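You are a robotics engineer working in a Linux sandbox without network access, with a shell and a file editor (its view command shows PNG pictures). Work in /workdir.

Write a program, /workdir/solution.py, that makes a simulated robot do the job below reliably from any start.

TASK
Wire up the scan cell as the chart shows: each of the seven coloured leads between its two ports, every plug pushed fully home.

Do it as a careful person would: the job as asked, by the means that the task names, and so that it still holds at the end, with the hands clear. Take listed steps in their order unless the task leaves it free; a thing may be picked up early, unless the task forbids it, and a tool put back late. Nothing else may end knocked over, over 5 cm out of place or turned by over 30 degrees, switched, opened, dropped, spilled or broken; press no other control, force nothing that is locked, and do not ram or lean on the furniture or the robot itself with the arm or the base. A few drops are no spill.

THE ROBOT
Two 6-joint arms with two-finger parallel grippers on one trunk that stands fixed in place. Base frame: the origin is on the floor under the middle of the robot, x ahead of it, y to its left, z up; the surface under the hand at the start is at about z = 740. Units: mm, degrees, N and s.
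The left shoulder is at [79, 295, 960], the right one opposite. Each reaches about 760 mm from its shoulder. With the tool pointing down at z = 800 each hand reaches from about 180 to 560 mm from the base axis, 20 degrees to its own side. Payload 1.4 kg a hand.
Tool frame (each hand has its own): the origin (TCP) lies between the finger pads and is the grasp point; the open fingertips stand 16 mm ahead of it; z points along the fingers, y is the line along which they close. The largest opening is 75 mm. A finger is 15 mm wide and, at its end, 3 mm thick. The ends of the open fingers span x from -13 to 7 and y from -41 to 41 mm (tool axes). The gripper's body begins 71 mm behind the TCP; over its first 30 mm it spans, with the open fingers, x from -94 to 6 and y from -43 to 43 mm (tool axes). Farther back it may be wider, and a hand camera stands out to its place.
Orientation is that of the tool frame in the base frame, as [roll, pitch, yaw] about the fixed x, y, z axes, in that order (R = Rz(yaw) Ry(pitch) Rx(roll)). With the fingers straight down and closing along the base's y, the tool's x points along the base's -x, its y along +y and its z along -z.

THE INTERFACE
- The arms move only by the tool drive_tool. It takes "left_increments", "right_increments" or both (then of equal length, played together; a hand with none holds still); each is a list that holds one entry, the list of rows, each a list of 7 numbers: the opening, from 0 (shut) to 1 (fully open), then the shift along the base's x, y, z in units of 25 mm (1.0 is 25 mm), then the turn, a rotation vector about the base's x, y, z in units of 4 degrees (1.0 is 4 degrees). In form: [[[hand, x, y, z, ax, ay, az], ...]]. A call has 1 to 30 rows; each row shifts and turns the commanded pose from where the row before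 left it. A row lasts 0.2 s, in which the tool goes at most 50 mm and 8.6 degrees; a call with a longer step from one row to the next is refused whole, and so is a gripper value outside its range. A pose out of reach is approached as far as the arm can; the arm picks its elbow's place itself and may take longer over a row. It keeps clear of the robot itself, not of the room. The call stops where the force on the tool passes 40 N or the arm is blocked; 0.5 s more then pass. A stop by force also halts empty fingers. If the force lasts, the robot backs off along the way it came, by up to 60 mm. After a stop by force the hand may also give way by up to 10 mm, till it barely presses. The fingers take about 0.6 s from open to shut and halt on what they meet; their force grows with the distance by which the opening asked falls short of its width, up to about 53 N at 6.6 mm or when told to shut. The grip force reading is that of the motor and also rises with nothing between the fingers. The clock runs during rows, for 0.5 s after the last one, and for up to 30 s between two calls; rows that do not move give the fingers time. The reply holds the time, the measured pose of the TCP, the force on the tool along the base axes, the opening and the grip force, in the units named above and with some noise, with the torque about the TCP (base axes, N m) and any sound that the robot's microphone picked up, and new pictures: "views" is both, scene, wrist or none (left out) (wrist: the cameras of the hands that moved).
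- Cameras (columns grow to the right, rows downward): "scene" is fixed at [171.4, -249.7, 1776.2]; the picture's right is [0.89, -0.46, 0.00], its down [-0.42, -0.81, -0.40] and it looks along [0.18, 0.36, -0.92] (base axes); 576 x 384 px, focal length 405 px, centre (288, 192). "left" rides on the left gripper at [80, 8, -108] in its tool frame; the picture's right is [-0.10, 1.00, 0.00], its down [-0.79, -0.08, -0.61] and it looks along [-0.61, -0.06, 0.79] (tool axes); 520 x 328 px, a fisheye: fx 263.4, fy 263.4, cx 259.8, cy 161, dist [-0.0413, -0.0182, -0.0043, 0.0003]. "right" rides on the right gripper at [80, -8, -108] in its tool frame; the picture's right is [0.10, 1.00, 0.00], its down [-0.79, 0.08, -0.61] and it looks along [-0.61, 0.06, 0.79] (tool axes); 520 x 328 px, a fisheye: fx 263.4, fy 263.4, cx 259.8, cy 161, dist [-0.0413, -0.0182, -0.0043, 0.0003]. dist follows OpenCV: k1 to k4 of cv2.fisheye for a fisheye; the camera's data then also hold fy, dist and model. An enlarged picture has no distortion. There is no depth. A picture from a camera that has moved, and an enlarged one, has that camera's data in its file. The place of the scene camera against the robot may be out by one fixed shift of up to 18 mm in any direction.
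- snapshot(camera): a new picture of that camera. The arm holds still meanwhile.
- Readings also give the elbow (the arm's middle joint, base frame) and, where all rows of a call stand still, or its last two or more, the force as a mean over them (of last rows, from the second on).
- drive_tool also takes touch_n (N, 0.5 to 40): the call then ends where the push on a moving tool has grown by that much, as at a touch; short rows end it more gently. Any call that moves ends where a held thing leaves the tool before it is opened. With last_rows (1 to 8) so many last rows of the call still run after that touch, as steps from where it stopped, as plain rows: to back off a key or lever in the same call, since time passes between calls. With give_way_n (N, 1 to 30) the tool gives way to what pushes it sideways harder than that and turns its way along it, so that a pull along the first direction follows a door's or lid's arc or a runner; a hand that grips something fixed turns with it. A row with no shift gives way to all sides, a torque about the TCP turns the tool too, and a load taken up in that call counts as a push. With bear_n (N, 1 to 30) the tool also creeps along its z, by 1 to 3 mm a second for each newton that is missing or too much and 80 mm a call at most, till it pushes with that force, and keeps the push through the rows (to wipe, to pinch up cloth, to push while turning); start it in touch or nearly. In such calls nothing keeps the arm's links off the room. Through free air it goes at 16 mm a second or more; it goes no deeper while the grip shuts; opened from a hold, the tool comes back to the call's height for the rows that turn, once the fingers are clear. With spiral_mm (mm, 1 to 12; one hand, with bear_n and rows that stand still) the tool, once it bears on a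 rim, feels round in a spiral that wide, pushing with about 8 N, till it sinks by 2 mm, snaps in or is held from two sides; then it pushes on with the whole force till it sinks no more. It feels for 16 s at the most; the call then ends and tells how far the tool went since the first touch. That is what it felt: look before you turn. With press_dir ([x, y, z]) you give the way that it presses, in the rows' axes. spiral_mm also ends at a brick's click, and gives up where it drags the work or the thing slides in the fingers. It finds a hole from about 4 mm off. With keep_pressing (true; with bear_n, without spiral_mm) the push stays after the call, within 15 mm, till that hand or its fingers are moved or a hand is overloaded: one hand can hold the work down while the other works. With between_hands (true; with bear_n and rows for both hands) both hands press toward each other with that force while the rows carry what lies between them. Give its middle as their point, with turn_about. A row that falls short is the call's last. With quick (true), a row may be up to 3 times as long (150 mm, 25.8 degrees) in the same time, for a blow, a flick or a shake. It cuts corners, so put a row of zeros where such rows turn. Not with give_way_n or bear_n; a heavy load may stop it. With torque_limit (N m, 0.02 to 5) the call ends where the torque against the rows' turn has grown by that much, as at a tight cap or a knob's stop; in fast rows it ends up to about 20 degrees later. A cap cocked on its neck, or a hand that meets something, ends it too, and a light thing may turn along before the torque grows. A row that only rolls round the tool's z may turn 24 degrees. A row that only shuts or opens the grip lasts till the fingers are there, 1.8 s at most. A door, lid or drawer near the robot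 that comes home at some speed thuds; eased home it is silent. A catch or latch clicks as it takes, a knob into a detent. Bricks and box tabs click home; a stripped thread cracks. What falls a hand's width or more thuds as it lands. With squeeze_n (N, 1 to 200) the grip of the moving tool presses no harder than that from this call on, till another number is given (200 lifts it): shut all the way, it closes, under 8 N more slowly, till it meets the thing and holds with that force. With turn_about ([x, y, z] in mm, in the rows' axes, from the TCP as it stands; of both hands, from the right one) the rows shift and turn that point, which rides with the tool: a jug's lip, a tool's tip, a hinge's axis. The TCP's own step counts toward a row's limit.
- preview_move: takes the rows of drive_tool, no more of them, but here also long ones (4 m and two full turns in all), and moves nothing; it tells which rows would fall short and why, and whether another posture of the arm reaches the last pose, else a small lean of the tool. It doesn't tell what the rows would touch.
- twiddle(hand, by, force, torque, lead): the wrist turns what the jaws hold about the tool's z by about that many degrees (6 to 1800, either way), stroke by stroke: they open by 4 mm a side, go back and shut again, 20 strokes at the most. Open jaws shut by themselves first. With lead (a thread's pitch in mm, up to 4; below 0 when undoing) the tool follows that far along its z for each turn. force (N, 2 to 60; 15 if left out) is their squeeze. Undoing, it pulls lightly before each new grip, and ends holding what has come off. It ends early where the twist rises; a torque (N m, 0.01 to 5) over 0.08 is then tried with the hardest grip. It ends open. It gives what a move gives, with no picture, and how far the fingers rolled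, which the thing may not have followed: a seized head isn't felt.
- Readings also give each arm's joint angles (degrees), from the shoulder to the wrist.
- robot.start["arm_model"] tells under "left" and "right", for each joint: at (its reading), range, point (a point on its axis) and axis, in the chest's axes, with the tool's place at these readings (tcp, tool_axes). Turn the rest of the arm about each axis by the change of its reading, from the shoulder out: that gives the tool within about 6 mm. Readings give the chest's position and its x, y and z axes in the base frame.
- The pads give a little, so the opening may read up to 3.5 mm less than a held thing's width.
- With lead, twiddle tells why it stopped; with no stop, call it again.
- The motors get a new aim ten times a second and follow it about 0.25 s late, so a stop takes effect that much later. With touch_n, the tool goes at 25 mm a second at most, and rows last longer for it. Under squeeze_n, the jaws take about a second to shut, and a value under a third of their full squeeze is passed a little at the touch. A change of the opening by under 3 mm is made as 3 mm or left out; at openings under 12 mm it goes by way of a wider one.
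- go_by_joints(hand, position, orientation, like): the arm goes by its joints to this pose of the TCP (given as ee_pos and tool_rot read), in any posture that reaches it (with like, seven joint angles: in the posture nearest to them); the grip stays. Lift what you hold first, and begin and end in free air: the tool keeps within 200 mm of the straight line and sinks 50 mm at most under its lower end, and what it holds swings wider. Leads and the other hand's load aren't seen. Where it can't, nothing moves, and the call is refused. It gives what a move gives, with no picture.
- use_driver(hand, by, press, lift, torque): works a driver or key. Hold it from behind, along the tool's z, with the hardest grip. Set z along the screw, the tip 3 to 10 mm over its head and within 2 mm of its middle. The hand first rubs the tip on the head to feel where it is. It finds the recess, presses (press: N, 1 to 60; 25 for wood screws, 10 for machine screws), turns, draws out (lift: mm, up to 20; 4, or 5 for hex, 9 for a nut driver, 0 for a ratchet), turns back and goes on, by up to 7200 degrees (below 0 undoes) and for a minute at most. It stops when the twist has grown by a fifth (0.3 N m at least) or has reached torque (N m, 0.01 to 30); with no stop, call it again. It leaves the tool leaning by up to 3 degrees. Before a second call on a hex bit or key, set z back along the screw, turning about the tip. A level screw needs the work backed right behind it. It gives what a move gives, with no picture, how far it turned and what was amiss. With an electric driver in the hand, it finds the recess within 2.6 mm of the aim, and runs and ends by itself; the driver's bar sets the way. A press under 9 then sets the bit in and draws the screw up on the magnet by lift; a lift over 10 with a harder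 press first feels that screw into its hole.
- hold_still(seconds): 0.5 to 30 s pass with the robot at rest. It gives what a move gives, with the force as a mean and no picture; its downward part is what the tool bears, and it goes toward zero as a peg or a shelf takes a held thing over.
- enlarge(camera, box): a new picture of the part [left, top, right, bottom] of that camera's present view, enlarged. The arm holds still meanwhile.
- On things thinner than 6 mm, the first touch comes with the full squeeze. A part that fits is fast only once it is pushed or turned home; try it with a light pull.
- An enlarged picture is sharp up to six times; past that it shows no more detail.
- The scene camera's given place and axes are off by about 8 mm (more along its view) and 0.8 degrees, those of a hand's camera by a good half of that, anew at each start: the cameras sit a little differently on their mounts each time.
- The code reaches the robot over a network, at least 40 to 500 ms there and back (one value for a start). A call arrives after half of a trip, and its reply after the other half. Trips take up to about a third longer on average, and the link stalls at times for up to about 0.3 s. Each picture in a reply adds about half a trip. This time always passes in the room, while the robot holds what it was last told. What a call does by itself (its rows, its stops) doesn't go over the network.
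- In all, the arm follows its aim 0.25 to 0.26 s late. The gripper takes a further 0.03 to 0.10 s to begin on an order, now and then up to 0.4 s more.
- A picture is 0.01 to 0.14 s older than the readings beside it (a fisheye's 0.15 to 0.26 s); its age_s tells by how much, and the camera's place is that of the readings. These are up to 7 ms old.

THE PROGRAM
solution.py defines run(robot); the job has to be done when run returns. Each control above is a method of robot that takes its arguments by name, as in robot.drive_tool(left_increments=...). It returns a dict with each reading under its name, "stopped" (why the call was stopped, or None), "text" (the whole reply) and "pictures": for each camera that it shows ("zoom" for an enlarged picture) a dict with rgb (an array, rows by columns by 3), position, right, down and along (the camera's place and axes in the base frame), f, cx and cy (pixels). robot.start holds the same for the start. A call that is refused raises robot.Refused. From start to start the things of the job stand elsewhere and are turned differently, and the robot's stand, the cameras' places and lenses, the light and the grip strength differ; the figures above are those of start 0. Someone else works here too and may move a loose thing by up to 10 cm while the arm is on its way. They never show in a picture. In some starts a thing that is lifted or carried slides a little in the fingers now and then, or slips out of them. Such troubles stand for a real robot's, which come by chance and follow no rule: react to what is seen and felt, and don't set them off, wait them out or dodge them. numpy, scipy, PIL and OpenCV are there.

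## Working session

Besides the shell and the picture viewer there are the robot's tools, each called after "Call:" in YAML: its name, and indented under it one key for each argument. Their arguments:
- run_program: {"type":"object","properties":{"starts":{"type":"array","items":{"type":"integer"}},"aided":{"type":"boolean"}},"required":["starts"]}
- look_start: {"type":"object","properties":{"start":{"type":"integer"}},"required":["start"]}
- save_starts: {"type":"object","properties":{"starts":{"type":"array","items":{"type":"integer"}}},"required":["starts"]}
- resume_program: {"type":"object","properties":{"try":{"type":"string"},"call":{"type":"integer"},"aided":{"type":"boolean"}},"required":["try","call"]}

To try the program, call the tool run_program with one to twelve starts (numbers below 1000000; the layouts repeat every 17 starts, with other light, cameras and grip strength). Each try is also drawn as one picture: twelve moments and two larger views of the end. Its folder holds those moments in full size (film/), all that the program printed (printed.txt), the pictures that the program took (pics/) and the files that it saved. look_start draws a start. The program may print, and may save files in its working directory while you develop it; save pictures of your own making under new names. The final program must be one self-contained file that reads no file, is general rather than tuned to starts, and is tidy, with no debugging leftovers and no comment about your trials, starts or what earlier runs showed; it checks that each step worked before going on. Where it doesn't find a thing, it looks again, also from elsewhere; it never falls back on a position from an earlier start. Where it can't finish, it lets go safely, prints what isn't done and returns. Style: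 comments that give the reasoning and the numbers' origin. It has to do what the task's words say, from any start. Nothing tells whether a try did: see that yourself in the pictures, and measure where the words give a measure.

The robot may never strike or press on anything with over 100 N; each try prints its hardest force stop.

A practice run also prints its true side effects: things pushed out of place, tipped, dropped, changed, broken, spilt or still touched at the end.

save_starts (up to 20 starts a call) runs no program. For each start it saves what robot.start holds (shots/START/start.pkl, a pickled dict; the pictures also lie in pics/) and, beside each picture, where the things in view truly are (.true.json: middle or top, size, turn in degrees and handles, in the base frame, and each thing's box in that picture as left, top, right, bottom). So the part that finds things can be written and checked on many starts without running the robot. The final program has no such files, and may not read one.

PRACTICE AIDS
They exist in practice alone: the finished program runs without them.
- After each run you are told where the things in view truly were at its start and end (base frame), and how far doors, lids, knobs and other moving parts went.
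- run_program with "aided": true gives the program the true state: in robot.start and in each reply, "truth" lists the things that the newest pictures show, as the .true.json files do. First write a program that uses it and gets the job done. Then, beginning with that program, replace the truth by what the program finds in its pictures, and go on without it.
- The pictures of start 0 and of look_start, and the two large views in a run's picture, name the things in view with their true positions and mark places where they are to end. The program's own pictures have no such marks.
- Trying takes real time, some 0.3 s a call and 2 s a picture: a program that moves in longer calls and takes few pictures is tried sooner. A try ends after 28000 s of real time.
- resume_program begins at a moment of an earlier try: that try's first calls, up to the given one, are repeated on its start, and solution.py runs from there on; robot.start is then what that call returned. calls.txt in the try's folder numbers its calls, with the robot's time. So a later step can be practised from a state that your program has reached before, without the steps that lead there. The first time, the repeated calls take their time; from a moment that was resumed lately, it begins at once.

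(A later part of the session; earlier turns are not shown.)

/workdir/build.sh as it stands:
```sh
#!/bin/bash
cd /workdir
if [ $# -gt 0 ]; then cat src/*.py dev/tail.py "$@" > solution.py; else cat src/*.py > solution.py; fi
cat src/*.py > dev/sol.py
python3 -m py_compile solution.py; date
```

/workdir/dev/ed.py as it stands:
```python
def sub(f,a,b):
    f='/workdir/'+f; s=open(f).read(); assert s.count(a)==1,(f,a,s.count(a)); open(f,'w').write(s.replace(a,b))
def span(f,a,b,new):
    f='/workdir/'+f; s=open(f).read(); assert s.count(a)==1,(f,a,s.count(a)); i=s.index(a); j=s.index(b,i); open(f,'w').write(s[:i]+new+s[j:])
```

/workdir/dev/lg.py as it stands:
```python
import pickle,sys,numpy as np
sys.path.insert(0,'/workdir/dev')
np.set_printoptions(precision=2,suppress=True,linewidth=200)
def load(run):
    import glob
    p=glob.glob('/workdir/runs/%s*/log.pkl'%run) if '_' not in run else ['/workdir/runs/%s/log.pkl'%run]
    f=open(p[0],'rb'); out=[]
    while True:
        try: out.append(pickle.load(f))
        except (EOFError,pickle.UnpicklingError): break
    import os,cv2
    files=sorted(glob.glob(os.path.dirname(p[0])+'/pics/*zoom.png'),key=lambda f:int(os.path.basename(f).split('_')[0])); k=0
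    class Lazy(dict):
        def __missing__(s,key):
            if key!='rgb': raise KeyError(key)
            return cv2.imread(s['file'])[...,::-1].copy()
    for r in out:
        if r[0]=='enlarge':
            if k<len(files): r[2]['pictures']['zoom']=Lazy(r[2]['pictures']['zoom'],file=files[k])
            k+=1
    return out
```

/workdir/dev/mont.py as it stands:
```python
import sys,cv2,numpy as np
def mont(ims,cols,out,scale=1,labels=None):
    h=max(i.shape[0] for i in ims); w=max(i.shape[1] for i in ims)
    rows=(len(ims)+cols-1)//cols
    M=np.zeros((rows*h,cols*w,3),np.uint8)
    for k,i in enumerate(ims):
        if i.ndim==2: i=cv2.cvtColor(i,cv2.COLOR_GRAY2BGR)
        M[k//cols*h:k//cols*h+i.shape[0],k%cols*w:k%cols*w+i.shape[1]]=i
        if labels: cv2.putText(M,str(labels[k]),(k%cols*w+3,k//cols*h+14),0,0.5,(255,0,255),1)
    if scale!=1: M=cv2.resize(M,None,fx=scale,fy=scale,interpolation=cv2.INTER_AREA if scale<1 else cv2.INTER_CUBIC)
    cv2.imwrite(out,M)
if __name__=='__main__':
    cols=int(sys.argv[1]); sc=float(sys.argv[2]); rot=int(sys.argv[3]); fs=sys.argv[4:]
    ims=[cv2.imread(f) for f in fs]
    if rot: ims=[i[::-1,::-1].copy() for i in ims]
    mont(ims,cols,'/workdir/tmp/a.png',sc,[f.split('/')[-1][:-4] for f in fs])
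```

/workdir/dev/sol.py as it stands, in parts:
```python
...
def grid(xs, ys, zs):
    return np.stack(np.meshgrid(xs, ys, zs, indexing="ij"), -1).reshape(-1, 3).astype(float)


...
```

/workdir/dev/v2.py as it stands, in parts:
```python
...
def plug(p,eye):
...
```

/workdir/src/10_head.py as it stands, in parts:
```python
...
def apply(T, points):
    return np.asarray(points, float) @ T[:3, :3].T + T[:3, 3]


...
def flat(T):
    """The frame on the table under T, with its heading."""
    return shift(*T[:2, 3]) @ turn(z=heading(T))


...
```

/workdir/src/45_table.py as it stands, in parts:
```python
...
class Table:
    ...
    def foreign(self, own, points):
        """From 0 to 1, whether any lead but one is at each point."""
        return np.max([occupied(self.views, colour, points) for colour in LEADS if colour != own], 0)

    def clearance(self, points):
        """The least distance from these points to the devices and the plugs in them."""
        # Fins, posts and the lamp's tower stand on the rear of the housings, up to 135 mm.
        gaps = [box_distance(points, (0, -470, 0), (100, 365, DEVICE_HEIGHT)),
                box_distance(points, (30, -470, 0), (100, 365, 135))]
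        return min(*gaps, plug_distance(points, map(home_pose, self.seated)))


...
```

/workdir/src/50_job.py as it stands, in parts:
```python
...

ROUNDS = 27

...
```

```bash
cd /workdir/dev && python3 - <<'E'
from ed import *
sub('src/45_table.py','''    def clearance(self, points):''','''    def crossed(self, plug, start, end):
        """1 if another lead lies across a plug's axis between these places on it, else 0."""
        points = grid(range(start, end, 2), range(-6, 7, 3), range(4, 34, 3))
        return int(self.foreign(plug.colour, apply(flat(plug.pose), points)[None]).sum() > 2)

    def clearance(self, points):''')
E
cd .. && bash build.sh dev/none.py && cat dev/s1.py && ls runs | tail -30
```

```text
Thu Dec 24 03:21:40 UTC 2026
from show import *
import time,sol
sol.log=print
class R:
    def __init__(s,st): s.start=st
for arg in sys.argv[1:]:
    run,k=arg.split(':')
    L=load(run); P=pictures(L); note=[r for r in L if r[0]=='note' and 'views' in r[2]][int(k)][2]
    job=Job(R(L[0][2])); t=job.table; t.seated=note['seated']
    for a in job.arms:
        c=[r[2] for r in L if r[0]=='cal' and r[2]['side']==a.side and r[1] in note['views']][-1]
        a.state=c['state']; a.angles=c['angles']; a.read=c['read']; a.points,a.axes,_=a.kinematics(a.angles)
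    t.views=[view(P[n]) for n in note['views']]
    t0=time.time()
    t.loose=[p for c in LEADS for p in t.find_loose(c)]
    print(run,'found',len(t.loose),time.time()-t0); t0=time.time()
    order=choose_order(t,job.setbacks); plug,port=choose_plug(t,job.arms,order[0],job.whim); print(order,'choose',plug.colour,port,untwist(plug.pose),time.time()-t0)
    job.take=lambda *a:False; lo=t.loose; print('room',job.make_room(order)); t.loose=lo
    for p in t.loose:
        t0=time.time(); h=body_hold(t,p,30,0); t1=time.time()
        port=t.open_ports(p.colour)[0]
        hs=next(job.handlings(p,port),None); t2=time.time()
        ch=sorted(cable_holds(t,p),key=Hold.trouble); t3=time.time()
        arm=job.arms[int(p.pose[1,3]<job.arms[0].middle())]
        tp=way_out(t,arm,p,ch[0].tool,job.whim); t4=time.time()
        if h.trouble()>4: print(p.colour[:3],untwist(p.pose)[[0,1,5]],'hold',h.opening,h.landing,h.sidestep,h.entry,'%.1f'%h.trouble(),'|',hs and (hs[0].side[0],hs[1],hs[2],hs[3] is None or hs[3][:2,3]),'| cable %.1f'%ch[0].trouble(),apply(inv(p.pose)@ch[0].tool,TIP),tp,np.diff([t0,t1,t2,t3,t4]))
010_start104
010_start106
010_start109
010_start113
011_start0
011_start109
011_start113
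012_start1
012_start10
012_start12
012_start13
012_start14
012_start15
012_start2
012_start3
012_start5
012_start6
012_start8
012_start9
013_start0
013_start1
013_start2
013_start3
014_start0
015_start0
015_start1
015_start12
015_start2
015_start3
015_start6
```

```bash
cd /workdir/dev && python3 top.py 1 0.8 015_start0:0 015_start1:24 2>&1 | tail -3; bash b2.sh 015_start1 | cut -c1-150
```

```text
0@16 s0+14 | blu -80,188,-14 LSD | D l | heldfits 0.85 0.87 [0 0 -0 0 0 1] | !blocked | OK
1@39 s1+13 | blu -100,153,-40 SCD | D l | heldfits 0.76 0.77 [0 0 -0 -0 0 1] | OK
2@60 s2+12 | yel -108,-137,17 SCS | D l | heldfits 0.46 0.76 [7 0 1 -0 15 -3] | held 0.76 [7 0 1 -0 15 -3] | !blocked | MISSED | heldfits 0.75 0.87 [5
3@89 s2+12 | yel -186,109,34 SCS | D l | heldfits 0.65 0.67 [1 0 -1 0 0 0] | !blocked | OK
4@114 s3+11 | yel -103,-158,-46 LSS | D l | heldfits 0.75 0.79 [0 0 -0 -0 -7 0] | OK
5@139 s4+10 | pur -57,-351,3 RSU | D r | pick False 14.90 | ASIDE [-45 45 0]
6@159 s4+10 | pur -131,-303,18 RSU | D r | heldfits 0.74 0.79 [3 0 -2 -0 -1 -0] | OK
7@183 s5+9 | pur -58,-398,-18 SCS | D r | heldfits 0.68 0.69 [-0 -0 0 0 -0 -0] | OK
8@205 s6+8 | bla -61,-286,-6 PSB | D r | pick False 15.10 | ASIDE [-60 -15 0]
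9@227 s6+8 | bla -126,-316,-24 PSB | D r | heldfits 0.64 0.71 [7 -0 1 0 15 3] | OK
10@249 s7+7 | bla -61,-249,18 RSP | D r | heldfits 0.75 0.75 [0 -0 0 -0 0 -0] | OK
11@271 s8+6 | red -120,-28,15 SCP | D r | heldfits 0.65 0.66 [1 -0 0 0 -0 -0] | OK
12@292 s9+5 | red -128,16,34 PSA | D r | heldfits 0.34 0.66 [1 -0 1 0 -0 0] | MISSED | heldfits 0.68 0.69 [0 0 -0 0 0 -0] | OK
13@323 s10+4 | ora -47,45,8 SCL | D l | hold 32 -24 14.04 0.00 | TOW l 0.06 [-79 40 0] [-75 -45 0]
14@337 s10+4 | ora -106,-8,-9 SLI | D r | heldfits 0.63 0.70 [7 -0 0 0 14 4] | OK
15@358 s11+3 | ora -87,66,52 SCL | D l | heldfits 0.69 0.71 [1 0 -1 -0 0 0] | OK
16@382 s12+2 | gre -94,244,-17 SCG | D l | !thud force on 54 N | ASIDE [-30 -30 0]
17@406 s12+2 | gre -138,208,-49 SCG | D l | pick True 11.90 | heldfits 0.82 0.87 [2 0 -0 -0 0 -7] | !blocked | MISSED | heldfits 0.82 0.62 [2 1 0 -0 0
18@458 s12+2 | gre -186,19,-44 LGO | D l | pick True 12.20 | heldfits 0.61 0.60 [0 0 -0 -0 0 0] | !blocked | !blocked | MISSED | heldfits 0.62 0.62 [0
19@508 s12+2 | gre -94,246,7 SCG | D l | pick True 11.90 | heldfits 0.21 0.74 [2 1 -0 -0 0 0] | OK
20@529 s13+1 | gre -218,237,56 LGO | D l | hold 32 16 4.57 0.00 | heldfits 0.90 0.86 [2 0 -3 0 -0 0] | OK
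21@551 s14+0 | cpu 60.93
```

View /workdir/tmp/a.png

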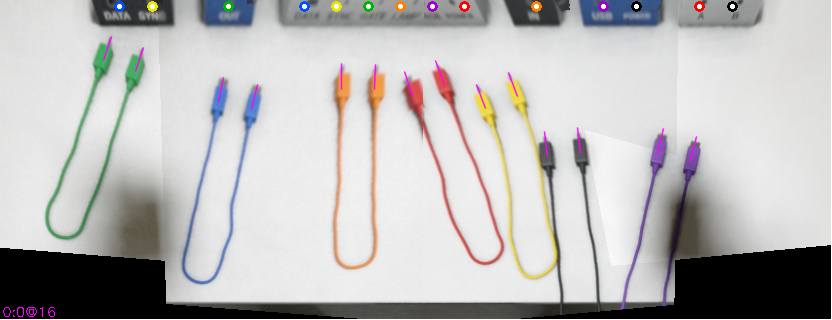

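```bash
cd /workdir && sed -i 's/^ROUNDS = 27/ROUNDS = 30/' src/50_job.py && bash build.sh dev/none.py
```

```text
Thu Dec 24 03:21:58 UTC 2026
```

Call:
run_program:
  starts: [0,2,3,6,8,12]
  aided: true

```text
start 0: the program ran to its end; ended at 1025 s after 615 calls; force stops 0; side effects: none; picture: runs/016_start0/film.png
truly, at the start (base frame, mm): blue lead middle [329.0, 308.0, 743.0]; blue plug middle [461.0, 301.0, 746.0], turned -102.0 degrees; blue plug middle [452.0, 260.0, 746.0], turned -102.0 degrees; yellow lead middle [336.0, -82.0, 743.0]; yellow plug middle [454.0, -31.0, 746.0], turned -69.0 degrees; yellow plug middle [469.0, -71.0, 746.0], turned -69.0 degrees; green lead middle [384.0, 469.0, 743.0]; green plug middle [514.0, 445.0, 746.0], turned -110.0 degrees; green plug middle [500.0, 406.0, 746.0], turned -110.0 degrees; orange lead middle [348.0, 130.0, 743.0]; orange plug middle [478.0, 149.0, 746.0], turned -91.0 degrees; orange plug middle [478.0, 107.0, 746.0], turned -91.0 degrees; purple lead middle [264.0, -240.0, 742.0]; purple plug middle [394.0, -247.0, 746.0], turned -102.0 degrees; purple plug middle [385.0, -288.0, 746.0], turned -102.0 degrees; red lead middle [353.0, -3.0, 743.0]
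truly, at the end (base frame, mm): blue lead middle [430.0, 311.0, 752.0]; blue plug middle [544.0, 426.0, 772.0], turned -90.0 degrees; blue plug middle [545.0, 195.0, 772.0], turned -90.0 degrees; yellow lead middle [443.0, 268.0, 760.0]; yellow plug middle [545.0, 155.0, 772.0], turned -90.0 degrees; yellow plug middle [545.0, 384.0, 772.0], turned -90.0 degrees; green lead middle [435.0, 202.0, 754.0]; green plug middle [545.0, 115.0, 772.0], turned -91.0 degrees; green plug middle [545.0, 290.0, 772.0], turned -90.0 degrees; orange lead middle [422.0, -15.0, 753.0]; orange plug middle [545.0, 75.0, 772.0], turned -90.0 degrees; orange plug middle [545.0, -95.0, 772.0], turned -91.0 degrees; purple lead middle [446.0, -70.0, 757.0]; purple plug middle [542.0, -179.0, 772.0], turned -90.0 degrees; purple plug middle [543.0, 35.0, 772.0], turned -90.0 degrees; red lead middle [459.0, -152.0, 758.0]

start 2: the program ran to its end; ended at 757 s after 443 calls; force stops 0; side effects: none; picture: runs/016_start2/film.png
truly, at the start (base frame, mm): blue lead middle [376.0, 196.0, 743.0]; blue plug middle [488.0, 266.0, 746.0], turned -67.0 degrees; blue plug middle [505.0, 227.0, 746.0], turned -67.0 degrees; yellow lead middle [331.0, -77.0, 743.0]; yellow plug middle [459.0, -42.0, 746.0], turned -84.0 degrees; yellow plug middle [463.0, -84.0, 746.0], turned -84.0 degrees; green lead middle [346.0, 452.0, 743.0]; green plug middle [477.0, 429.0, 746.0], turned -109.0 degrees; green plug middle [463.0, 389.0, 746.0], turned -109.0 degrees; orange lead middle [375.0, 140.0, 745.0]; orange plug middle [511.0, 165.0, 746.0], turned -86.0 degrees; orange plug middle [496.0, 140.0, 746.0], turned -75.0 degrees; purple lead middle [294.0, -294.0, 743.0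]; purple plug middle [419.0, -260.0, 746.0], turned -84.0 degrees; purple plug middle [424.0, -302.0, 746.0], turned -84.0 degrees; red lead middle [381.0, 105.0, 746.0]
truly, at the end (base frame, mm): blue lead middle [430.0, 312.0, 753.0]; blue plug middle [544.0, 426.0, 772.0], turned -90.0 degrees; blue plug middle [544.0, 195.0, 772.0], turned -90.0 degrees; yellow lead middle [446.0, 267.0, 757.0]; yellow plug middle [545.0, 155.0, 772.0], turned -90.0 degrees; yellow plug middle [545.0, 384.0, 772.0], turned -90.0 degrees; green lead middle [435.0, 202.0, 754.0]; green plug middle [545.0, 115.0, 772.0], turned -90.0 degrees; green plug middle [545.0, 290.0, 772.0], turned -90.0 degrees; orange lead middle [439.0, -42.0, 759.0]; orange plug middle [545.0, 75.0, 772.0], turned -89.0 degrees; orange plug middle [545.0, -95.0, 772.0], turned -90.0 degrees; purple lead middle [432.0, -81.0, 761.0]; purple plug middle [542.0, -179.0, 772.0], turned -90.0 degrees; purple plug middle [542.0, 35.0, 771.0], turned -90.0 degrees; red lead middle [443.0, -148.0, 752.0]

start 3: the program ran to its end; ended at 1150 s after 615 calls; force stops 2, the hardest at 40 N; side effects: none; picture: runs/016_start3/film.png
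truly, at the start (base frame, mm): blue lead middle [374.0, 143.0, 743.0]; blue plug middle [471.0, 233.0, 746.0], turned -56.0 degrees; blue plug middle [494.0, 198.0, 746.0], turned -57.0 degrees; yellow lead middle [356.0, -42.0, 743.0]; yellow plug middle [478.0, -101.0, 746.0], turned -126.0 degrees; yellow plug middle [449.0, -132.0, 746.0], turned -119.0 degrees; green lead middle [317.0, 315.0, 743.0]; green plug middle [448.0, 338.0, 746.0], turned -89.0 degrees; green plug middle [449.0, 296.0, 746.0], turned -89.0 degrees; orange lead middle [301.0, 84.0, 744.0]; orange plug middle [428.0, 111.0, 747.0], turned -88.0 degrees; orange plug middle [434.0, 69.0, 746.0], turned -88.0 degrees; purple lead middle [294.0, -296.0, 743.0]; purple plug middle [424.0, -333.0, 746.0], turned -110.0 degrees; purple plug middle [397.0, -363.0, 746.0], turned -108.0 degrees; red lead middle [342.0, -17.0, 745.0]
truly, at the end (base frame, mm): blue lead middle [429.0, 259.0, 754.0]; blue plug middle [544.0, 375.0, 772.0], turned -88.0 degrees; blue plug middle [544.0, 145.0, 772.0], turned -90.0 degrees; yellow lead middle [477.0, 158.0, 760.0]; yellow plug middle [543.0, 105.0, 772.0], turned -91.0 degrees; yellow plug middle [543.0, 333.0, 772.0], turned -89.0 degrees; green lead middle [433.0, 156.0, 759.0]; green plug middle [545.0, 65.0, 772.0], turned -90.0 degrees; green plug middle [545.0, 240.0, 772.0], turned -90.0 degrees; orange lead middle [421.0, -57.0, 755.0]; orange plug middle [545.0, 25.0, 772.0], turned -90.0 degrees; orange plug middle [545.0, -145.0, 772.0], turned -91.0 degrees; purple lead middle [381.0, -158.0, 750.0]; purple plug middle [517.0, -238.0, 748.0], turned 97.0 degrees; purple plug middle [397.0, 36.0, 750.0], turned -43.0 degrees; red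 lead middle [462.0, -35.0, 760.0]
Not done: no purple plug in SCAN CONTROLLER STAGE
Not done: no purple plug in ROTARY STAGE USB
Not done: no red plug in POWER SUPPLY A

start 6: the program ran to its end; ended at 1069 s after 639 calls; force stops 0; side effects: none; picture: runs/016_start6/film.png
truly, at the start (base frame, mm): blue lead middle [371.0, 262.0, 744.0]; blue plug middle [497.0, 263.0, 746.0], turned -101.0 degrees; blue plug middle [502.0, 223.0, 746.0], turned -99.0 degrees; yellow lead middle [298.0, -38.0, 743.0]; yellow plug middle [430.0, -28.0, 746.0], turned -95.0 degrees; yellow plug middle [426.0, -70.0, 746.0], turned -95.0 degrees; green lead middle [321.0, 314.0, 744.0]; green plug middle [442.0, 375.0, 746.0], turned -72.0 degrees; green plug middle [449.0, 335.0, 746.0], turned -71.0 degrees; orange lead middle [382.0, 98.0, 743.0]; orange plug middle [498.0, 161.0, 746.0], turned -71.0 degrees; orange plug middle [512.0, 122.0, 746.0], turned -71.0 degrees; purple lead middle [340.0, -391.0, 743.0]; purple plug middle [434.0, -301.0, 746.0], turned -56.0 degrees; purple plug middle [458.0, -336.0, 746.0], turned -56.0 degrees; red lead middle [378.0, -21.0, 744.0]
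truly, at the end (base frame, mm): blue lead middle [430.0, 315.0, 754.0]; blue plug middle [545.0, 426.0, 772.0], turned -90.0 degrees; blue plug middle [545.0, 195.0, 772.0], turned -90.0 degrees; yellow lead middle [504.0, 196.0, 770.0]; yellow plug middle [543.0, 155.0, 772.0], turned -90.0 degrees; yellow plug middle [544.0, 382.0, 772.0], turned -86.0 degrees; green lead middle [312.0, 338.0, 744.0]; green plug middle [386.0, 459.0, 746.0], turned -48.0 degrees; green plug middle [436.0, 385.0, 746.0], turned -46.0 degrees; orange lead middle [317.0, 106.0, 743.0]; orange plug middle [460.0, 124.0, 746.0], turned -89.0 degrees; orange plug middle [431.0, 51.0, 746.0], turned -97.0 degrees; purple lead middle [442.0, -73.0, 761.0]; purple plug middle [542.0, -179.0, 772.0], turned -92.0 degrees; purple plug middle [542.0, 34.0, 772.0], turned -87.0 degrees; red lead middle [507.0, -88.0, 765.0]
Not done: no green plug in LIGHT GATE OUT
Not done: no green plug in SCAN CONTROLLER GATE
Not done: no orange plug in SCAN CONTROLLER LAMP
Not done: no red plug in SCAN CONTROLLER POWER
Not done: no orange plug in SIGNAL LAMP IN

start 8: the program ran to its end; ended at 1232 s after 600 calls; force stops 0; side effects: none; picture: runs/016_start8/film.png
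truly, at the start (base frame, mm): blue lead middle [284.0, 209.0, 743.0]; blue plug middle [401.0, 270.0, 746.0], turned -72.0 degrees; blue plug middle [414.0, 230.0, 746.0], turned -72.0 degrees; yellow lead middle [370.0, -33.0, 743.0]; yellow plug middle [500.0, -6.0, 746.0], turned -88.0 degrees; yellow plug middle [502.0, -48.0, 746.0], turned -88.0 degrees; green lead middle [309.0, 312.0, 743.0]; green plug middle [418.0, 387.0, 746.0], turned -64.0 degrees; green plug middle [436.0, 349.0, 746.0], turned -64.0 degrees; orange lead middle [382.0, 212.0, 747.0]; orange plug middle [501.0, 157.0, 746.0], turned -125.0 degrees; orange plug middle [477.0, 122.0, 746.0], turned -125.0 degrees; purple lead middle [277.0, -322.0, 743.0]; purple plug middle [382.0, -245.0, 746.0], turned -63.0 degrees; purple plug middle [401.0, -283.0, 746.0], turned -63.0 degrees; red lead middle [357.0, 34.0, 743.0]
truly, at the end (base frame, mm): blue lead middle [430.0, 307.0, 750.0]; blue plug middle [544.0, 426.0, 772.0], turned -90.0 degrees; blue plug middle [544.0, 195.0, 772.0], turned -90.0 degrees; yellow lead middle [441.0, 266.0, 759.0]; yellow plug middle [545.0, 155.0, 772.0], turned -90.0 degrees; yellow plug middle [545.0, 384.0, 772.0], turned -90.0 degrees; green lead middle [435.0, 202.0, 754.0]; green plug middle [545.0, 115.0, 772.0], turned -90.0 degrees; green plug middle [545.0, 290.0, 772.0], turned -90.0 degrees; orange lead middle [421.0, -15.0, 756.0]; orange plug middle [545.0, 75.0, 772.0], turned -90.0 degrees; orange plug middle [545.0, -95.0, 772.0], turned -91.0 degrees; purple lead middle [443.0, -73.0, 758.0]; purple plug middle [542.0, -179.0, 772.0], turned -90.0 degrees; purple plug middle [542.0, 35.0, 772.0], turned -90.0 degrees; red lead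 middle [457.0, -158.0, 757.0]

start 12: the program ran to its end; ended at 1311 s after 756 calls; force stops 2, the hardest at 40 N; side effects: none; picture: runs/016_start12/film.png
truly, at the start (base frame, mm): blue lead middle [300.0, 189.0, 743.0]; blue plug middle [431.0, 172.0, 746.0], turned -106.0 degrees; blue plug middle [419.0, 132.0, 746.0], turned -106.0 degrees; yellow lead middle [315.0, -116.0, 744.0]; yellow plug middle [436.0, -161.0, 746.0], turned -118.0 degrees; yellow plug middle [422.0, -197.0, 746.0], turned -122.0 degrees; green lead middle [368.0, 257.0, 743.0]; green plug middle [494.0, 299.0, 746.0], turned -81.0 degrees; green plug middle [501.0, 258.0, 746.0], turned -81.0 degrees; orange lead middle [304.0, 13.0, 743.0]; orange plug middle [418.0, 79.0, 746.0], turned -67.0 degrees; orange plug middle [434.0, 40.0, 746.0], turned -70.0 degrees; purple lead middle [307.0, -397.0, 743.0]; purple plug middle [437.0, -392.0, 746.0], turned -97.0 degrees; purple plug middle [432.0, -434.0, 746.0], turned -97.0 degrees; red lead middle [319.0, -53.0, 743.0]
truly, at the end (base frame, mm): blue lead middle [429.0, 211.0, 754.0]; blue plug middle [545.0, 326.0, 772.0], turned -89.0 degrees; blue plug middle [544.0, 95.0, 771.0], turned -90.0 degrees; yellow lead middle [510.0, 92.0, 772.0]; yellow plug middle [544.0, 280.0, 773.0], turned -78.0 degrees; yellow plug middle [545.0, 54.0, 772.0], turned -89.0 degrees; green lead middle [340.0, 270.0, 744.0]; green plug middle [424.0, 181.0, 749.0], turned 68.0 degrees; green plug middle [485.0, 241.0, 747.0], turned 74.0 degrees; orange lead middle [429.0, -81.0, 750.0]; orange plug middle [424.0, -216.0, 748.0], turned -175.0 degrees; orange plug middle [529.0, -161.0, 754.0],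 turned -143.0 degrees; purple lead middle [445.0, -174.0, 751.0]; purple plug middle [542.0, -279.0, 772.0], turned -91.0 degrees; purple plug middle [542.0, -67.0, 771.0], turned -86.0 degrees; red lead middle [506.0, -196.0, 772.0]
Not done: no green plug in LIGHT GATE OUT
Not done: no green plug in SCAN CONTROLLER GATE
Not done: no orange plug in SCAN CONTROLLER LAMP
Not done: no orange plug in SIGNAL LAMP IN
```

```bash
cd /workdir/dev; for s in 0 2 8; do echo "== $s"; bash b2.sh 016_start$s | cut -c1-230; done
```

```text
== 0

0@16 s0+14 | CLEAR gre -46,351,-19  | to [-90 410 -5]
1@32 s0+14 | CLEAR gre -60,312,-16  | to [-90 360 -5]
2@49 s0+14 | blu -97,206,-12 LSD | D l | OK
3@70 s1+13 | blu -117,168,-41 SCD | D l | OK
4@90 s2+12 | CLEAR ora -81,11,-1  | to [-130 0 -4]
5@107 s2+12 | CLEAR ora -84,53,-4  | to [-110 50 -5]
6@124 s2+12 | yel -105,-128,21 SCS | D l | OK
7@145 s3+11 | yel -130,-133,-34 LSS | D l | OK
8@168 s4+10 | red -76,-76,19 SCP | D r | OK
9@191 s5+9 | red -89,-34,12 PSA | D r | hold 28 0 4.60 0.00 0 28 | !blocked | OK
10@212 s6+8 | CLEAR bla -162,-246,7  | to [-170 -290 -3] | pick False 31.60
11@225 s6+8 | CLEAR bla -162,-253,6  | to [-170 -290 -2] | pick False 31.90
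12@238 s6+8 | CLEAR bla -161,-257,6  | to [-170 -290 -2] | pick False 31.60
13@251 s6+8 | CLEAR bla -161,-263,4  | to [-170 -290 -2]
14@268 s6+8 | pur -163,-342,-12 RSU | D r | OK
15@289 s7+7 | pur -164,-398,-55 SCS | D r | held 0.92 [5 0 -0 0 -2 1] 1.00 | ASIDE [0 -90 0] 0.00
16@311 s7+7 | pur -98,-135,3 SCS | D l | pick True 11.80 | ASIDE [0 -90 0] -52.00
17@333 s7+7 | pur -108,-151,-25 SCS | D l | pick True 12.00 | ASIDE [-30 -30 0] -52.00
18@352 s7+7 | pur -137,-102,28 SCS | D l | pick True 11.90 | ASIDE [-60 -30 0] -52.00
19@370 s7+7 | pur -167,-98,38 SCS | D l | TOW l 1.36 [-195 -122 3] [90 30 0]
20@385 s7+7 | pur -83,-87,53 SCS | D l | TOW l 2.60 [-114 -130 24] [-60 -75 0]
21@399 s7+7 | pur -128,-131,89 SCS | D r | inspect 0.30 [-12 5 17 15 -72 139] | TOW r 12.00 [-128 -185 0] [45 -75 0]
22@414 s7+7 | bla -175,-315,-8 PSB | D r | OK
23@435 s8+6 | bla -163,-206,56 RSP | D r | hold 32 -24 4.88 2.01 0 32 | held 0.79 [6 0 -0 0 -2 0] 1.00 | ASIDE [30 75 0] 0.00
24@457 s8+6 | bla -78,-236,33 RSP | D r | !blocked | OK
25@478 s9+5 | pur -114,-115,77 SCS | D r | OK
26@498 s10+4 | ora -119,-6,-18 SLI | D r | OK
27@519 s11+3 | ora -126,18,51 SCL | D l | OK
28@540 s12+2 | gre -88,362,-2 LGO | D l | !blocked | !blocked | OK
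29@561 s13+1 | gre -138,384,46 SCG | D l | MISSED | !blocked | MISSED | !blocked | OK | cpu 96.03
== 2

0@16 s0+14 | CLEAR gre -83,334,-19  | to [-90 410 -0]
1@32 s0+14 | CLEAR gre -96,294,-19  | to [-90 360 -3]
2@48 s0+14 | blu -70,170,23 LSD | D l | OK
3@69 s1+13 | blu -117,156,-42 SCD | D l | snag 0.64 0.17 | pick False 25.80
4@86 s1+13 | blu -134,166,-51 SCD | D l | TOW l 0.62 [-157 194 0] [60 -15 0]
5@100 s1+13 | blu -67,152,-49 SCD | D l | snag 0.81 0.09 | OK
6@121 s2+12 | yel -101,-138,6 SCS | D l | OK
7@141 s3+11 | yel -127,-146,-51 LSS | D l | OK
8@162 s4+10 | CLEAR bla -129,-275,-4  | to [-170 -440 -25]
9@179 s4+10 | CLEAR bla -124,-235,11  | to [-170 -320 -12]
10@196 s4+10 | red -82,-74,-26 PSA | D r | !blocked | OK
11@216 s5+9 | red -25,-59,44 SCP | TOW r 1.68 [-54 -88 0] [-60 -75 0]
12@229 s5+9 | red -87,-130,40 SCP | D r | OK
13@250 s6+8 | ora -89,-35,66 SLI | D r | OK
14@271 s7+7 | ora -136,-32,63 SCL | D l | OK
15@291 s8+6 | pur -137,-356,3 RSU | D r | hold 28 0 5.98 0.00 0 28 | OK
16@312 s9+5 | pur -118,-412,-35 SCS | D r | MISSED | OK
17@339 s10+4 | gre -86,362,-8 LGO | D l | !blocked | OK
18@360 s11+3 | gre -140,375,52 SCG | D l | OK
19@384 s12+2 | bla -167,-331,-12 RSP | D r | !blocked | OK
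20@404 s13+1 | bla -167,-444,-58 PSB | D r | !blocked | OK
21@425 s14+0 | cpu 103.52
== 8

0@16 s0+14 | CLEAR gre -141,291,25  | to [-170 350 25]
1@34 s0+14 | CLEAR gre -122,253,20  | to [-150 310 25]
2@51 s0+14 | blu -159,173,18 LSD | D l | OK
3@74 s1+13 | blu -138,135,-11 SCD | D l | hold 26 32 7.99 2.39 0 26 | MISSED | !blocked | MISSED | held 0.98 [-1 0 0 0 6 0] 1.00 | OK
4@112 s2+12 | CLEAR ora -83,28,-34  | to [-130 10 -25]
5@128 s2+12 | CLEAR ora -81,74,-27  | to [-150 80 -25]
6@145 s2+12 | yel -61,-101,4 SCS | D l | OK
7@166 s3+11 | yel -137,-124,-44 LSS | D l | OK
8@188 s4+10 | CLEAR bla -64,-204,6  | to [-170 -30 25]
9@205 s4+10 | red -71,-64,8 SCP | D r | OK
10@228 s5+9 | red -78,-7,20 PSA | D r | MISSED | MISSED | !blocked | OK
11@262 s6+8 | CLEAR bla -44,-241,25  | to [-90 -430 -25]
12@279 s6+8 | CLEAR bla -94,-402,-54  | to [-150 -440 -25]
13@297 s6+8 | pur -174,-348,22 RSU | D r | hold 28 0 4.13 0.00 0 28 | MISSED | MISSED | OK
14@331 s7+7 | pur -147,-384,-22 SCS | D r | OK
15@354 s8+6 | bla -95,-443,-50 PSB | D r | ASIDE [-60 0 0] 0.00
16@374 s8+6 | bla -144,-458,-46 RSP | D r | OK
17@394 s9+5 | bla -101,-124,72 PSB | D r | hold 32 -24 3.05 0.18 0 32 | MISSED | MISSED | MISSED | MISSED | ASIDE [15 -60 0] 0.00
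18@444 s9+5 | bla -90,-495,-30 PSB | D r | pick True 11.80 | MISSED | MISSED | !blocked | OK
19@478 s10+4 | ora -137,17,-28 SLI | RELAY left 32 0 [-150 0 0]
20@495 s10+4 | ora -146,-1,-6 SLI | D r | OK
21@516 s11+3 | ora -155,64,69 SCL | D l | OK
22@536 s12+2 | gre -148,312,27 LGO | D l | OK
23@559 s13+1 | gre -168,359,55 SCG | D l | OK
24@582 s14+0 | cpu 96.94
```

```bash
cd /workdir/dev && for s in 3 6 12; do echo "== $s"; bash b2.sh 016_start$s | cut -c1-260; done
```

```text
== 3

0@16 s0+14 | CLEAR gre -112,293,1  | to [-130 380 22]
1@33 s0+14 | CLEAR gre -111,250,1  | to [-150 310 17]
2@50 s0+14 | blu -88,187,34 LSD | D l | OK
3@71 s1+13 | blu -96,175,-32 SCD | D l | OK
4@92 s2+12 | yel -82,-145,-36 SCS | D l | OK
5@114 s3+11 | yel -148,-146,-61 LSS | D l | !blocked | OK
6@134 s4+10 | pur -132,-378,-19 RSU | D r | MISSED | MISSED | OK
7@168 s5+9 | pur -134,-420,-45 SCS | D r | MISSED | MISSED | OK
8@203 s6+8 | bla -98,-270,-42 PSB | D r | hold 26 28 8.00 0.00 0 14 | pick False 25.90
9@218 s6+8 | bla -79,-216,-14 RSP | D r | hold 26 28 8.00 0.00 0 14 | !blocked | OK
10@243 s7+7 | bla -56,-242,18 PSB | D r | MISSED | OK
11@274 s8+6 | red -88,-17,-43 SCP | RELAY left 32 0 [-130 -30 0] | hold 26 -24 8.00 0.00 0 14
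12@295 s8+6 | red -56,-11,-36 SCP | RELAY left 32 0 [-90 0 0]
13@311 s8+6 | red -136,-30,-46 SCP | D r | OK
14@332 s9+5 | red -24,-75,-30 PSA | TOW l 2.07 [-61 -47 2] [-60 45 0]
15@345 s9+5 | red -41,-77,-44 PSA | TOW l 1.95 [-69 -46 4] [-60 45 0]
16@358 s9+5 | red -58,-76,-58 PSA | RELAY left 32 0 [-90 -30 0] | hold 26 -24 16.07 0.00 0 14 | TOW l 4.58 [-73 -48 3] [-45 60 0]
17@372 s9+5 | red -37,-31,-26 PSA | D r | pick True 11.90 | !force on 40 N | ASIDE [0 -90 0] 0.00 | !! stopped in row 2 (right hand): the held thing left the tool; the commanded pose is now the measur
18@390 s9+5 | red -94,-212,-156 PSA | RELAY right 32 180 [-90 -220 -60] | pick True 19.20
19@406 s9+5 | red -88,-220,-87 PSA | D r | !force on 40 N | ASIDE [15 45 0] 0.00
20@424 s9+5 | red -86,-182,-14 PSA | D r | pick True 18.90 | !thud left the
21@439 s9+5 | red -25,-144,-140 PSA
22@443 s9+5 | ora -103,46,13 SLI | D r | held 1.02 [5 0 0 0 -0 -0] 1.00 | ASIDE [-60 0 0] 0.00
23@464 s9+5 | gre -139,278,1 LGO | D l | !blocked | OK
24@489 s10+4 | gre -139,370,46 SCG | D l | !blocked | OK
25@514 s11+3 | ora -161,-189,-9 SLI | D r | OK
26@535 s12+2 | ora -164,31,64 SCL | D l | OK
27@556 s13+1 | red -32,-155,42 PSA | TOW r 19.46 [-163 -184 0] [-60 -60 0]
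28@567 s13+1 | red -31,-155,42 PSA | TOW r 18.00 [-147 -211 0] [-105 -60 0] | !pop | !pop
29@579 s11+3 | pur -118,-150,34 SCS | D r | pick True 11.90 | ASIDE [-45 45 0] 52.00 | cpu 134.92
== 6

0@16 s0+14 | CLEAR gre -118,279,17  | to [-170 370 25]
1@33 s0+14 | CLEAR gre -110,239,19  | to [-150 310 25]
2@50 s0+14 | blu -69,175,-21 LSD | D l | OK
3@72 s1+13 | blu -90,144,-27 SCD | D l | snag 0.90 0.09 | OK
4@94 s2+12 | CLEAR ora -47,26,21  | to [-90 -20 12]
5@110 s2+12 | CLEAR ora -62,65,18  | to [-90 30 10]
6@127 s2+12 | yel -129,-124,-4 SCS | D l | OK
7@149 s3+11 | yel -118,-162,-50 LSS | D l | OK
8@171 s4+10 | red -83,-67,-61 PSA | RELAY left 32 0 [-90 -100 0] | hold 26 28 8.00 0.00 0 14 | pick True 15.20
9@191 s4+10 | red -93,-104,-59 PSA | RELAY left 32 0 [-90 -140 0]
10@207 s4+10 | red -95,-130,-61 PSA | D r | OK
11@231 s5+9 | red -97,-40,-110 SCP | D l | pick True 12.10 | held 0.94 [2 -0 3 0 -15 -2] 0.24 | MISSED | MISSED | MISSED | !blocked | OK
12@278 s6+8 | CLEAR bla -157,-248,26  | to [-150 -310 10]
13@295 s6+8 | CLEAR bla -175,-210,25  | to [-170 -250 15]
14@312 s6+8 | pur -123,-396,34 RSU | D r | MISSED | OK
15@341 s7+7 | pur -105,-415,-32 SCS | D r | ASIDE [-45 -90 0] 0.00
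16@367 s7+7 | pur -62,-138,34 SCS | D r | pick True 15.20 | ASIDE [-60 -90 0] 0.00
17@396 s7+7 | pur -74,-148,39 SCS | D r | pick True 15.20 | ASIDE [-60 -90 0] 0.00
18@423 s7+7 | pur -84,-149,40 SCS | D r | MISSED | !pop | MISSED | OK
19@464 s7+7 | red -70,-92,-52 SCP | D l | hold 26 28 8.00 0.00 0 14 | pick True 19.10 | ASIDE [-60 -45 0] 0.00 | !blocked
20@487 s7+7 | red -36,-81,29 SCP | TOW l 15.38 [-99 -76 68] [-60 -15 0]
21@499 s7+7 | red -37,-81,27 SCP | TOW l 16.49 [-78 -48 40] [-75 -30 0]
22@510 s7+7 | red -36,-81,27 SCP | TOW l 17.92 [-94 -70 61] [-45 -15 0]
23@520 s7+7 | red -37,-81,27 SCP | TOW l 33.68 [-73 -64 39] [-45 -60 0]
24@531 s7+7 | red -37,-82,26 SCP | TOW l 16.81 [-96 -73 65] [-60 -15 0]
25@542 s7+7 | red -37,-81,26 SCP | TOW r 14.10 [-120 -95 94] [-45 -30 0]
26@554 s7+7 | bla -149,-311,7 PSB | D r | hold 28 0 4.69 0.00 0 28 | OK
27@575 s8+6 | bla -142,-284,50 RSP | D r | !blocked | OK
28@596 s9+5 | red -32,-78,26 SCP | TOW r 33.13 [-107 -131 83] [-60 -45 0]
29@608 s9+5 | CLEAR ora -77,-12,3  | to [-130 -40 -5] | cpu 120.09
== 12

0@16 s0+14 | CLEAR gre -66,304,9  | to [-110 410 25]
1@32 s0+14 | CLEAR gre -107,411,30  | to [-130 440 25]
2@50 s0+14 | CLEAR gre -127,440,36  | to [-110 420 25]
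3@67 s0+14 | CLEAR gre -108,421,32  | to [-130 450 25]
4@84 s0+14 | blu -128,178,-17 LSD | D l | OK
5@105 s1+13 | blu -140,148,-42 SCD | D l | OK
6@126 s2+12 | yel -124,-156,-28 LSS | D l | !blocked | OK
7@149 s3+11 | yel -195,-62,-84 SCS | D l | OK
8@170 s4+10 | CLEAR bla -31,-137,-20  | to [-170 -280 -25]
9@186 s4+10 | CLEAR bla -87,-219,12  | to [-90 -350 -19]
10@203 s4+10 | CLEAR bla -87,-263,3  | to [-90 -350 -17]
11@219 s4+10 | CLEAR bla -98,-288,12  | to [-90 -350 -3]
12@235 s4+10 | pur -116,-416,-15 RSU | D r | hold 26 -24 10.37 0.00 0 14 | MISSED | MISSED | OK
13@276 s5+9 | pur -149,-433,-53 SCS | D r | MISSED | MISSED | OK
14@311 s6+8 | bla -100,-323,24 PSB | D r | OK
15@332 s7+7 | bla -166,-320,52 RSP | D r | OK
16@353 s8+6 | red -120,-22,-66 SCP | D r | hold 26 28 8.00 0.00 0 14 | OK
17@378 s9+5 | red -207,-111,-132 PSA | RELAY left 32 0 [-190 -120 0]
18@395 s9+5 | red -173,-136,-51 PSA | D r | !pop | OK
19@417 s10+4 | ora -113,42,19 SCL | D r | ASIDE [-75 15 0] 0.00
20@443 s10+4 | ora -108,-2,4 SLI | D r | MISSED | MISSED | !blocked | !blocked | MISSED | MISSED | ASIDE [-75 -15 0] 0.00
21@491 s10+4 | ora -178,38,49 SLI | D r | !blocked | !force on 40 N | MISSED | MISSED | !blocked | !blocked | OK
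22@529 s11+3 | ora -89,-281,-18 SCL | D r | MISSED | MISSED | MISSED | !force on 40 N | ASIDE [-15 60 0] 0.00
23@579 s11+3 | ora -90,33,54 SCL | D r | !pop | MISSED | MISSED | !pop | MISSED | MISSED | ASIDE [30 -120 0] 0.00
24@627 s9+5 | red -62,-374,-148 PSA | RELAY right 32 180 [-90 -360 -100] | snag 0.84 0.05
25@646 s9+5 | red -93,-372,-154 PSA | RELAY right 32 180 [-90 -360 -100]
26@664 s9+5 | red -95,-378,-136 PSA | RELAY right 32 180 [-110 -360 -100]
27@682 s9+5 | red -114,-382,-133 PSA | RELAY right -10 0 [-110 -380 0]
28@701 s9+5 | red -118,-370,-37 PSA | D r | !pop | !blocked | OK
29@722 s10+4 | gre -91,477,57 LGO | D l | held 1.04 [7 0 -5 0 -2 -1] 1.00 | ASIDE [-45 30 0] 0.00 | cpu 108.46
```

```bash
cd /workdir/dev && python3 top.py 3 0.5 016_start3:4-6 016_start6:6-8 016_start12:6-8 016_start3:11,14,22 016_start6:11,12,19 016_start12:16,17,19 2>&1 | tail -3
```

```text
(no output)
```

View /workdir/tmp/a.png

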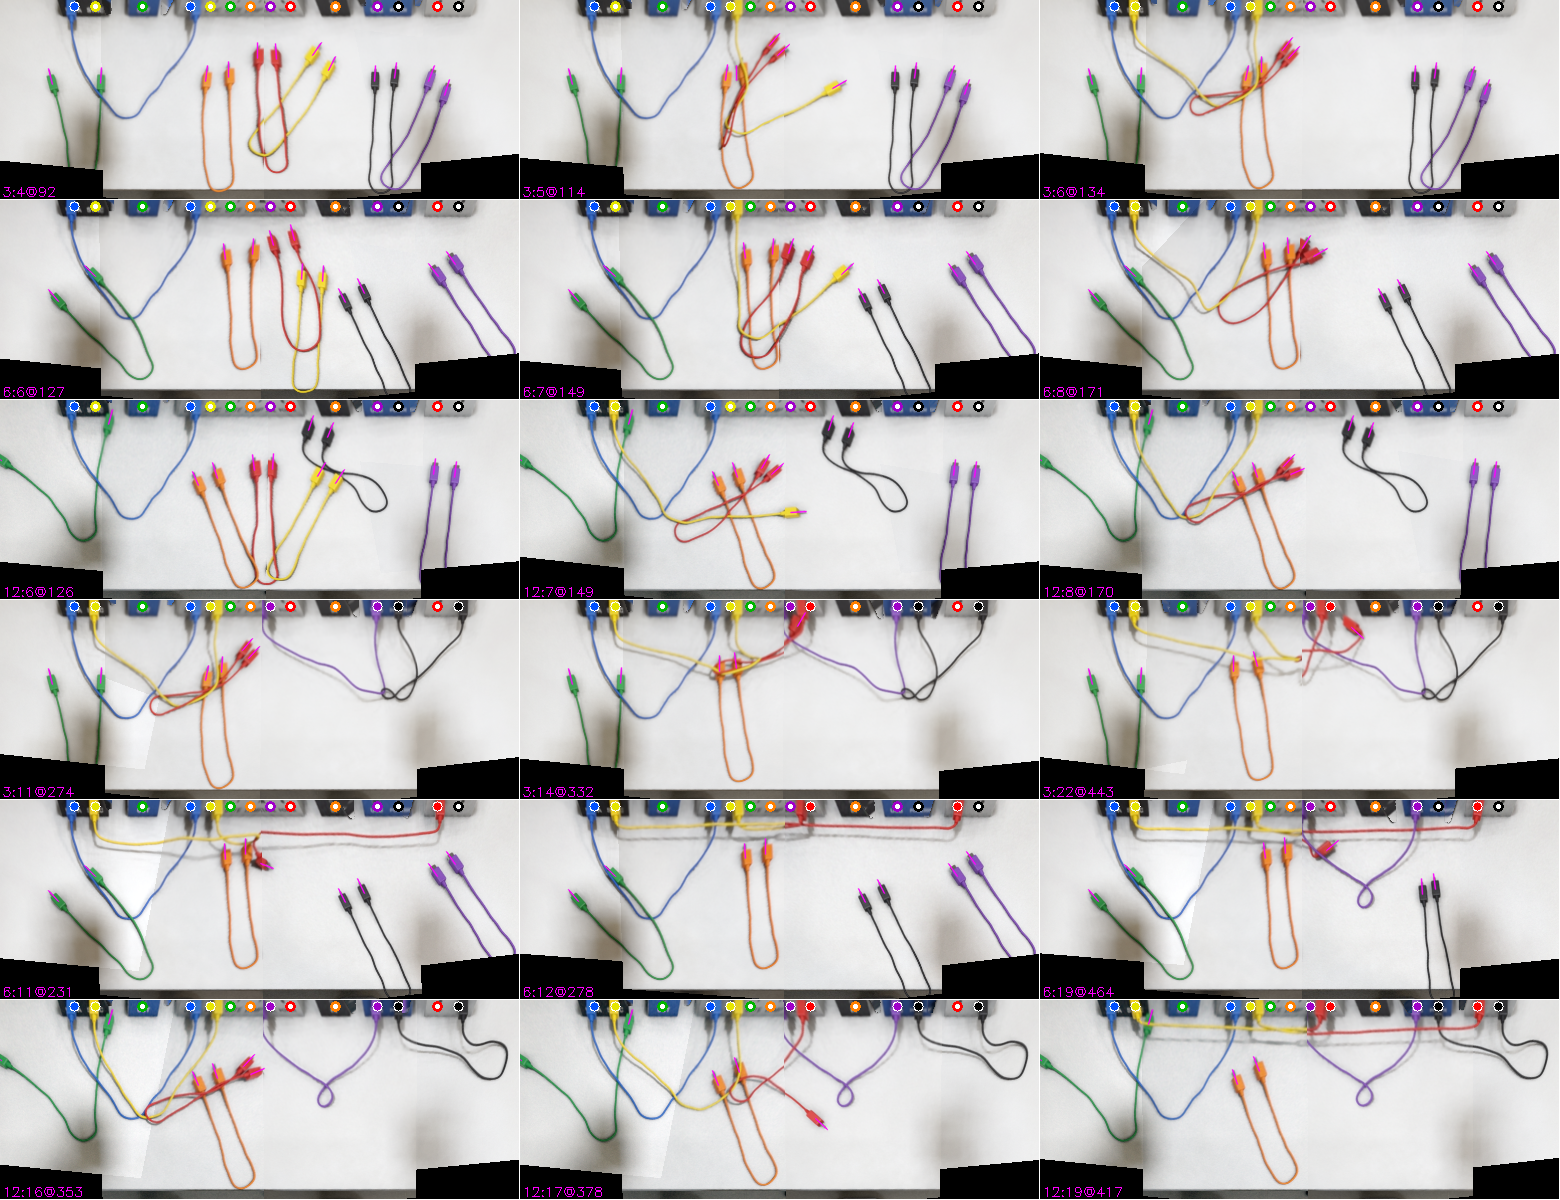

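```bash
cd /workdir; ls shots | head -30; ls shots/0 shots/0/pics; cat dev/top.py | head -50
```

```text
0
1
10
11
12
13
14
15
16
2
3
4
5
6
7
8
9
shots/0:
pics
start.pkl

shots/0/pics:
000_left.json
000_left.png
000_left.true.json
000_right.json
000_right.png
000_right.true.json
000_scene.json
000_scene.png
000_scene.true.json
# top.py cols scale run[:k,k,..] ... : top-down picture of surveys (k = index of the survey; a-b ranges)
from show import *
def ortho(P,note,s=0.5):
    xs=np.arange(30,-370,-1/s); ys=np.arange(480,-560,-1/s); pts=grid(xs,ys,4).reshape(len(xs),len(ys),3)
    out=np.zeros((len(xs),len(ys),3),np.uint8); best=np.full(out.shape[:2],1e9)
    for n in note['views']:
        v=view(P[n]); px=v.pixels(pts); d=np.where(sample(v.free,px)>0,norm(pts-v.camera[:3,3],axis=2),2e9)
        im=np.uint8(255*np.clip(sample(v.rgb,px)/np.percentile(v.grey,90)*.9,0,1)**.7)[...,::-1]; m=d<best; out[m]=im[m]; best[m]=d[m]
    for p in note['loose']:
        a,b=[(int((480-q[1])*s),int((30-q[0])*s)) for q in apply(p[1],[(0,0,0),(32,0,0)])]; cv2.line(out,a,b,(255,0,255),1,cv2.LINE_AA)
    for port,y in PORT_Y.items():
        c=dict(blue=(255,80,0),yellow=(0,230,230),green=(0,180,0),orange=(0,128,255),purple=(200,0,160),red=(0,0,255),black=(0,0,0))[PORT_COLOUR[port]]
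        cv2.circle(out,(int((480-y)*s),6),5,(255,255,255),-1); cv2.circle(out,(int((480-y)*s),6),4,c,-1 if port in note['seated'] else 2)
    return out
if __name__=='__main__':
    ims=[];names=[]
    for a in sys.argv[3:]:
        run,_,ks=a.partition(':'); L=load(run); P=pictures(L); notes=[r for r in L if r[0]=='note' and 'views' in r[2]]
        ks=[j for k in (ks or '0').split(',') for j in ([len(notes)-1] if k=='e' else range(int(k.split('-')[0]),int(k.split('-')[-1])+1))]
        for k in ks:
            if k<len(notes): ims.append(ortho(P,notes[k][2],float(sys.argv[2]))); names.append('%s:%d@%d'%(run[9:],k,notes[k][1]))
    for im,n in zip(ims,names): cv2.putText(im,n,(2,im.shape[0]-4),0,.45,(255,0,255),1); im[-1]=255; im[:,-1]=255
    mont(ims,int(sys.argv[1]),'/workdir/tmp/a.png',1,['']*len(ims))
```

```bash
cd /workdir/dev && cat > lay.py <<'E'
from show import *
import pickle
ims=[]
for s in range(17):
    p=pickle.load(open('/workdir/shots/%d/start.pkl'%s,'rb'))['pictures']['scene']
    xs=np.arange(600,170,-2.4); ys=np.arange(560,-500,-2.4); pts=grid(xs,ys,744).reshape(len(xs),len(ys),3)
    R=np.c_[p['right'],p['down'],p['along']]; q=(pts-p['position'])@R; px=q[...,:2]/q[...,2:]*p['f']+(p['cx'],p['cy'])
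    im=cv2.remap(np.array(p['rgb']),px.astype(np.float32),None,cv2.INTER_CUBIC)[...,::-1].astype(float)
    ims.append(np.uint8(np.clip(im/np.percentile(im,80,axis=(0,1))*225,0,255)))
mont(ims,4,'/workdir/tmp/a.png',1,[str(i) for i in range(17)])
E
python3 lay.py
```

```text
(no output)
```

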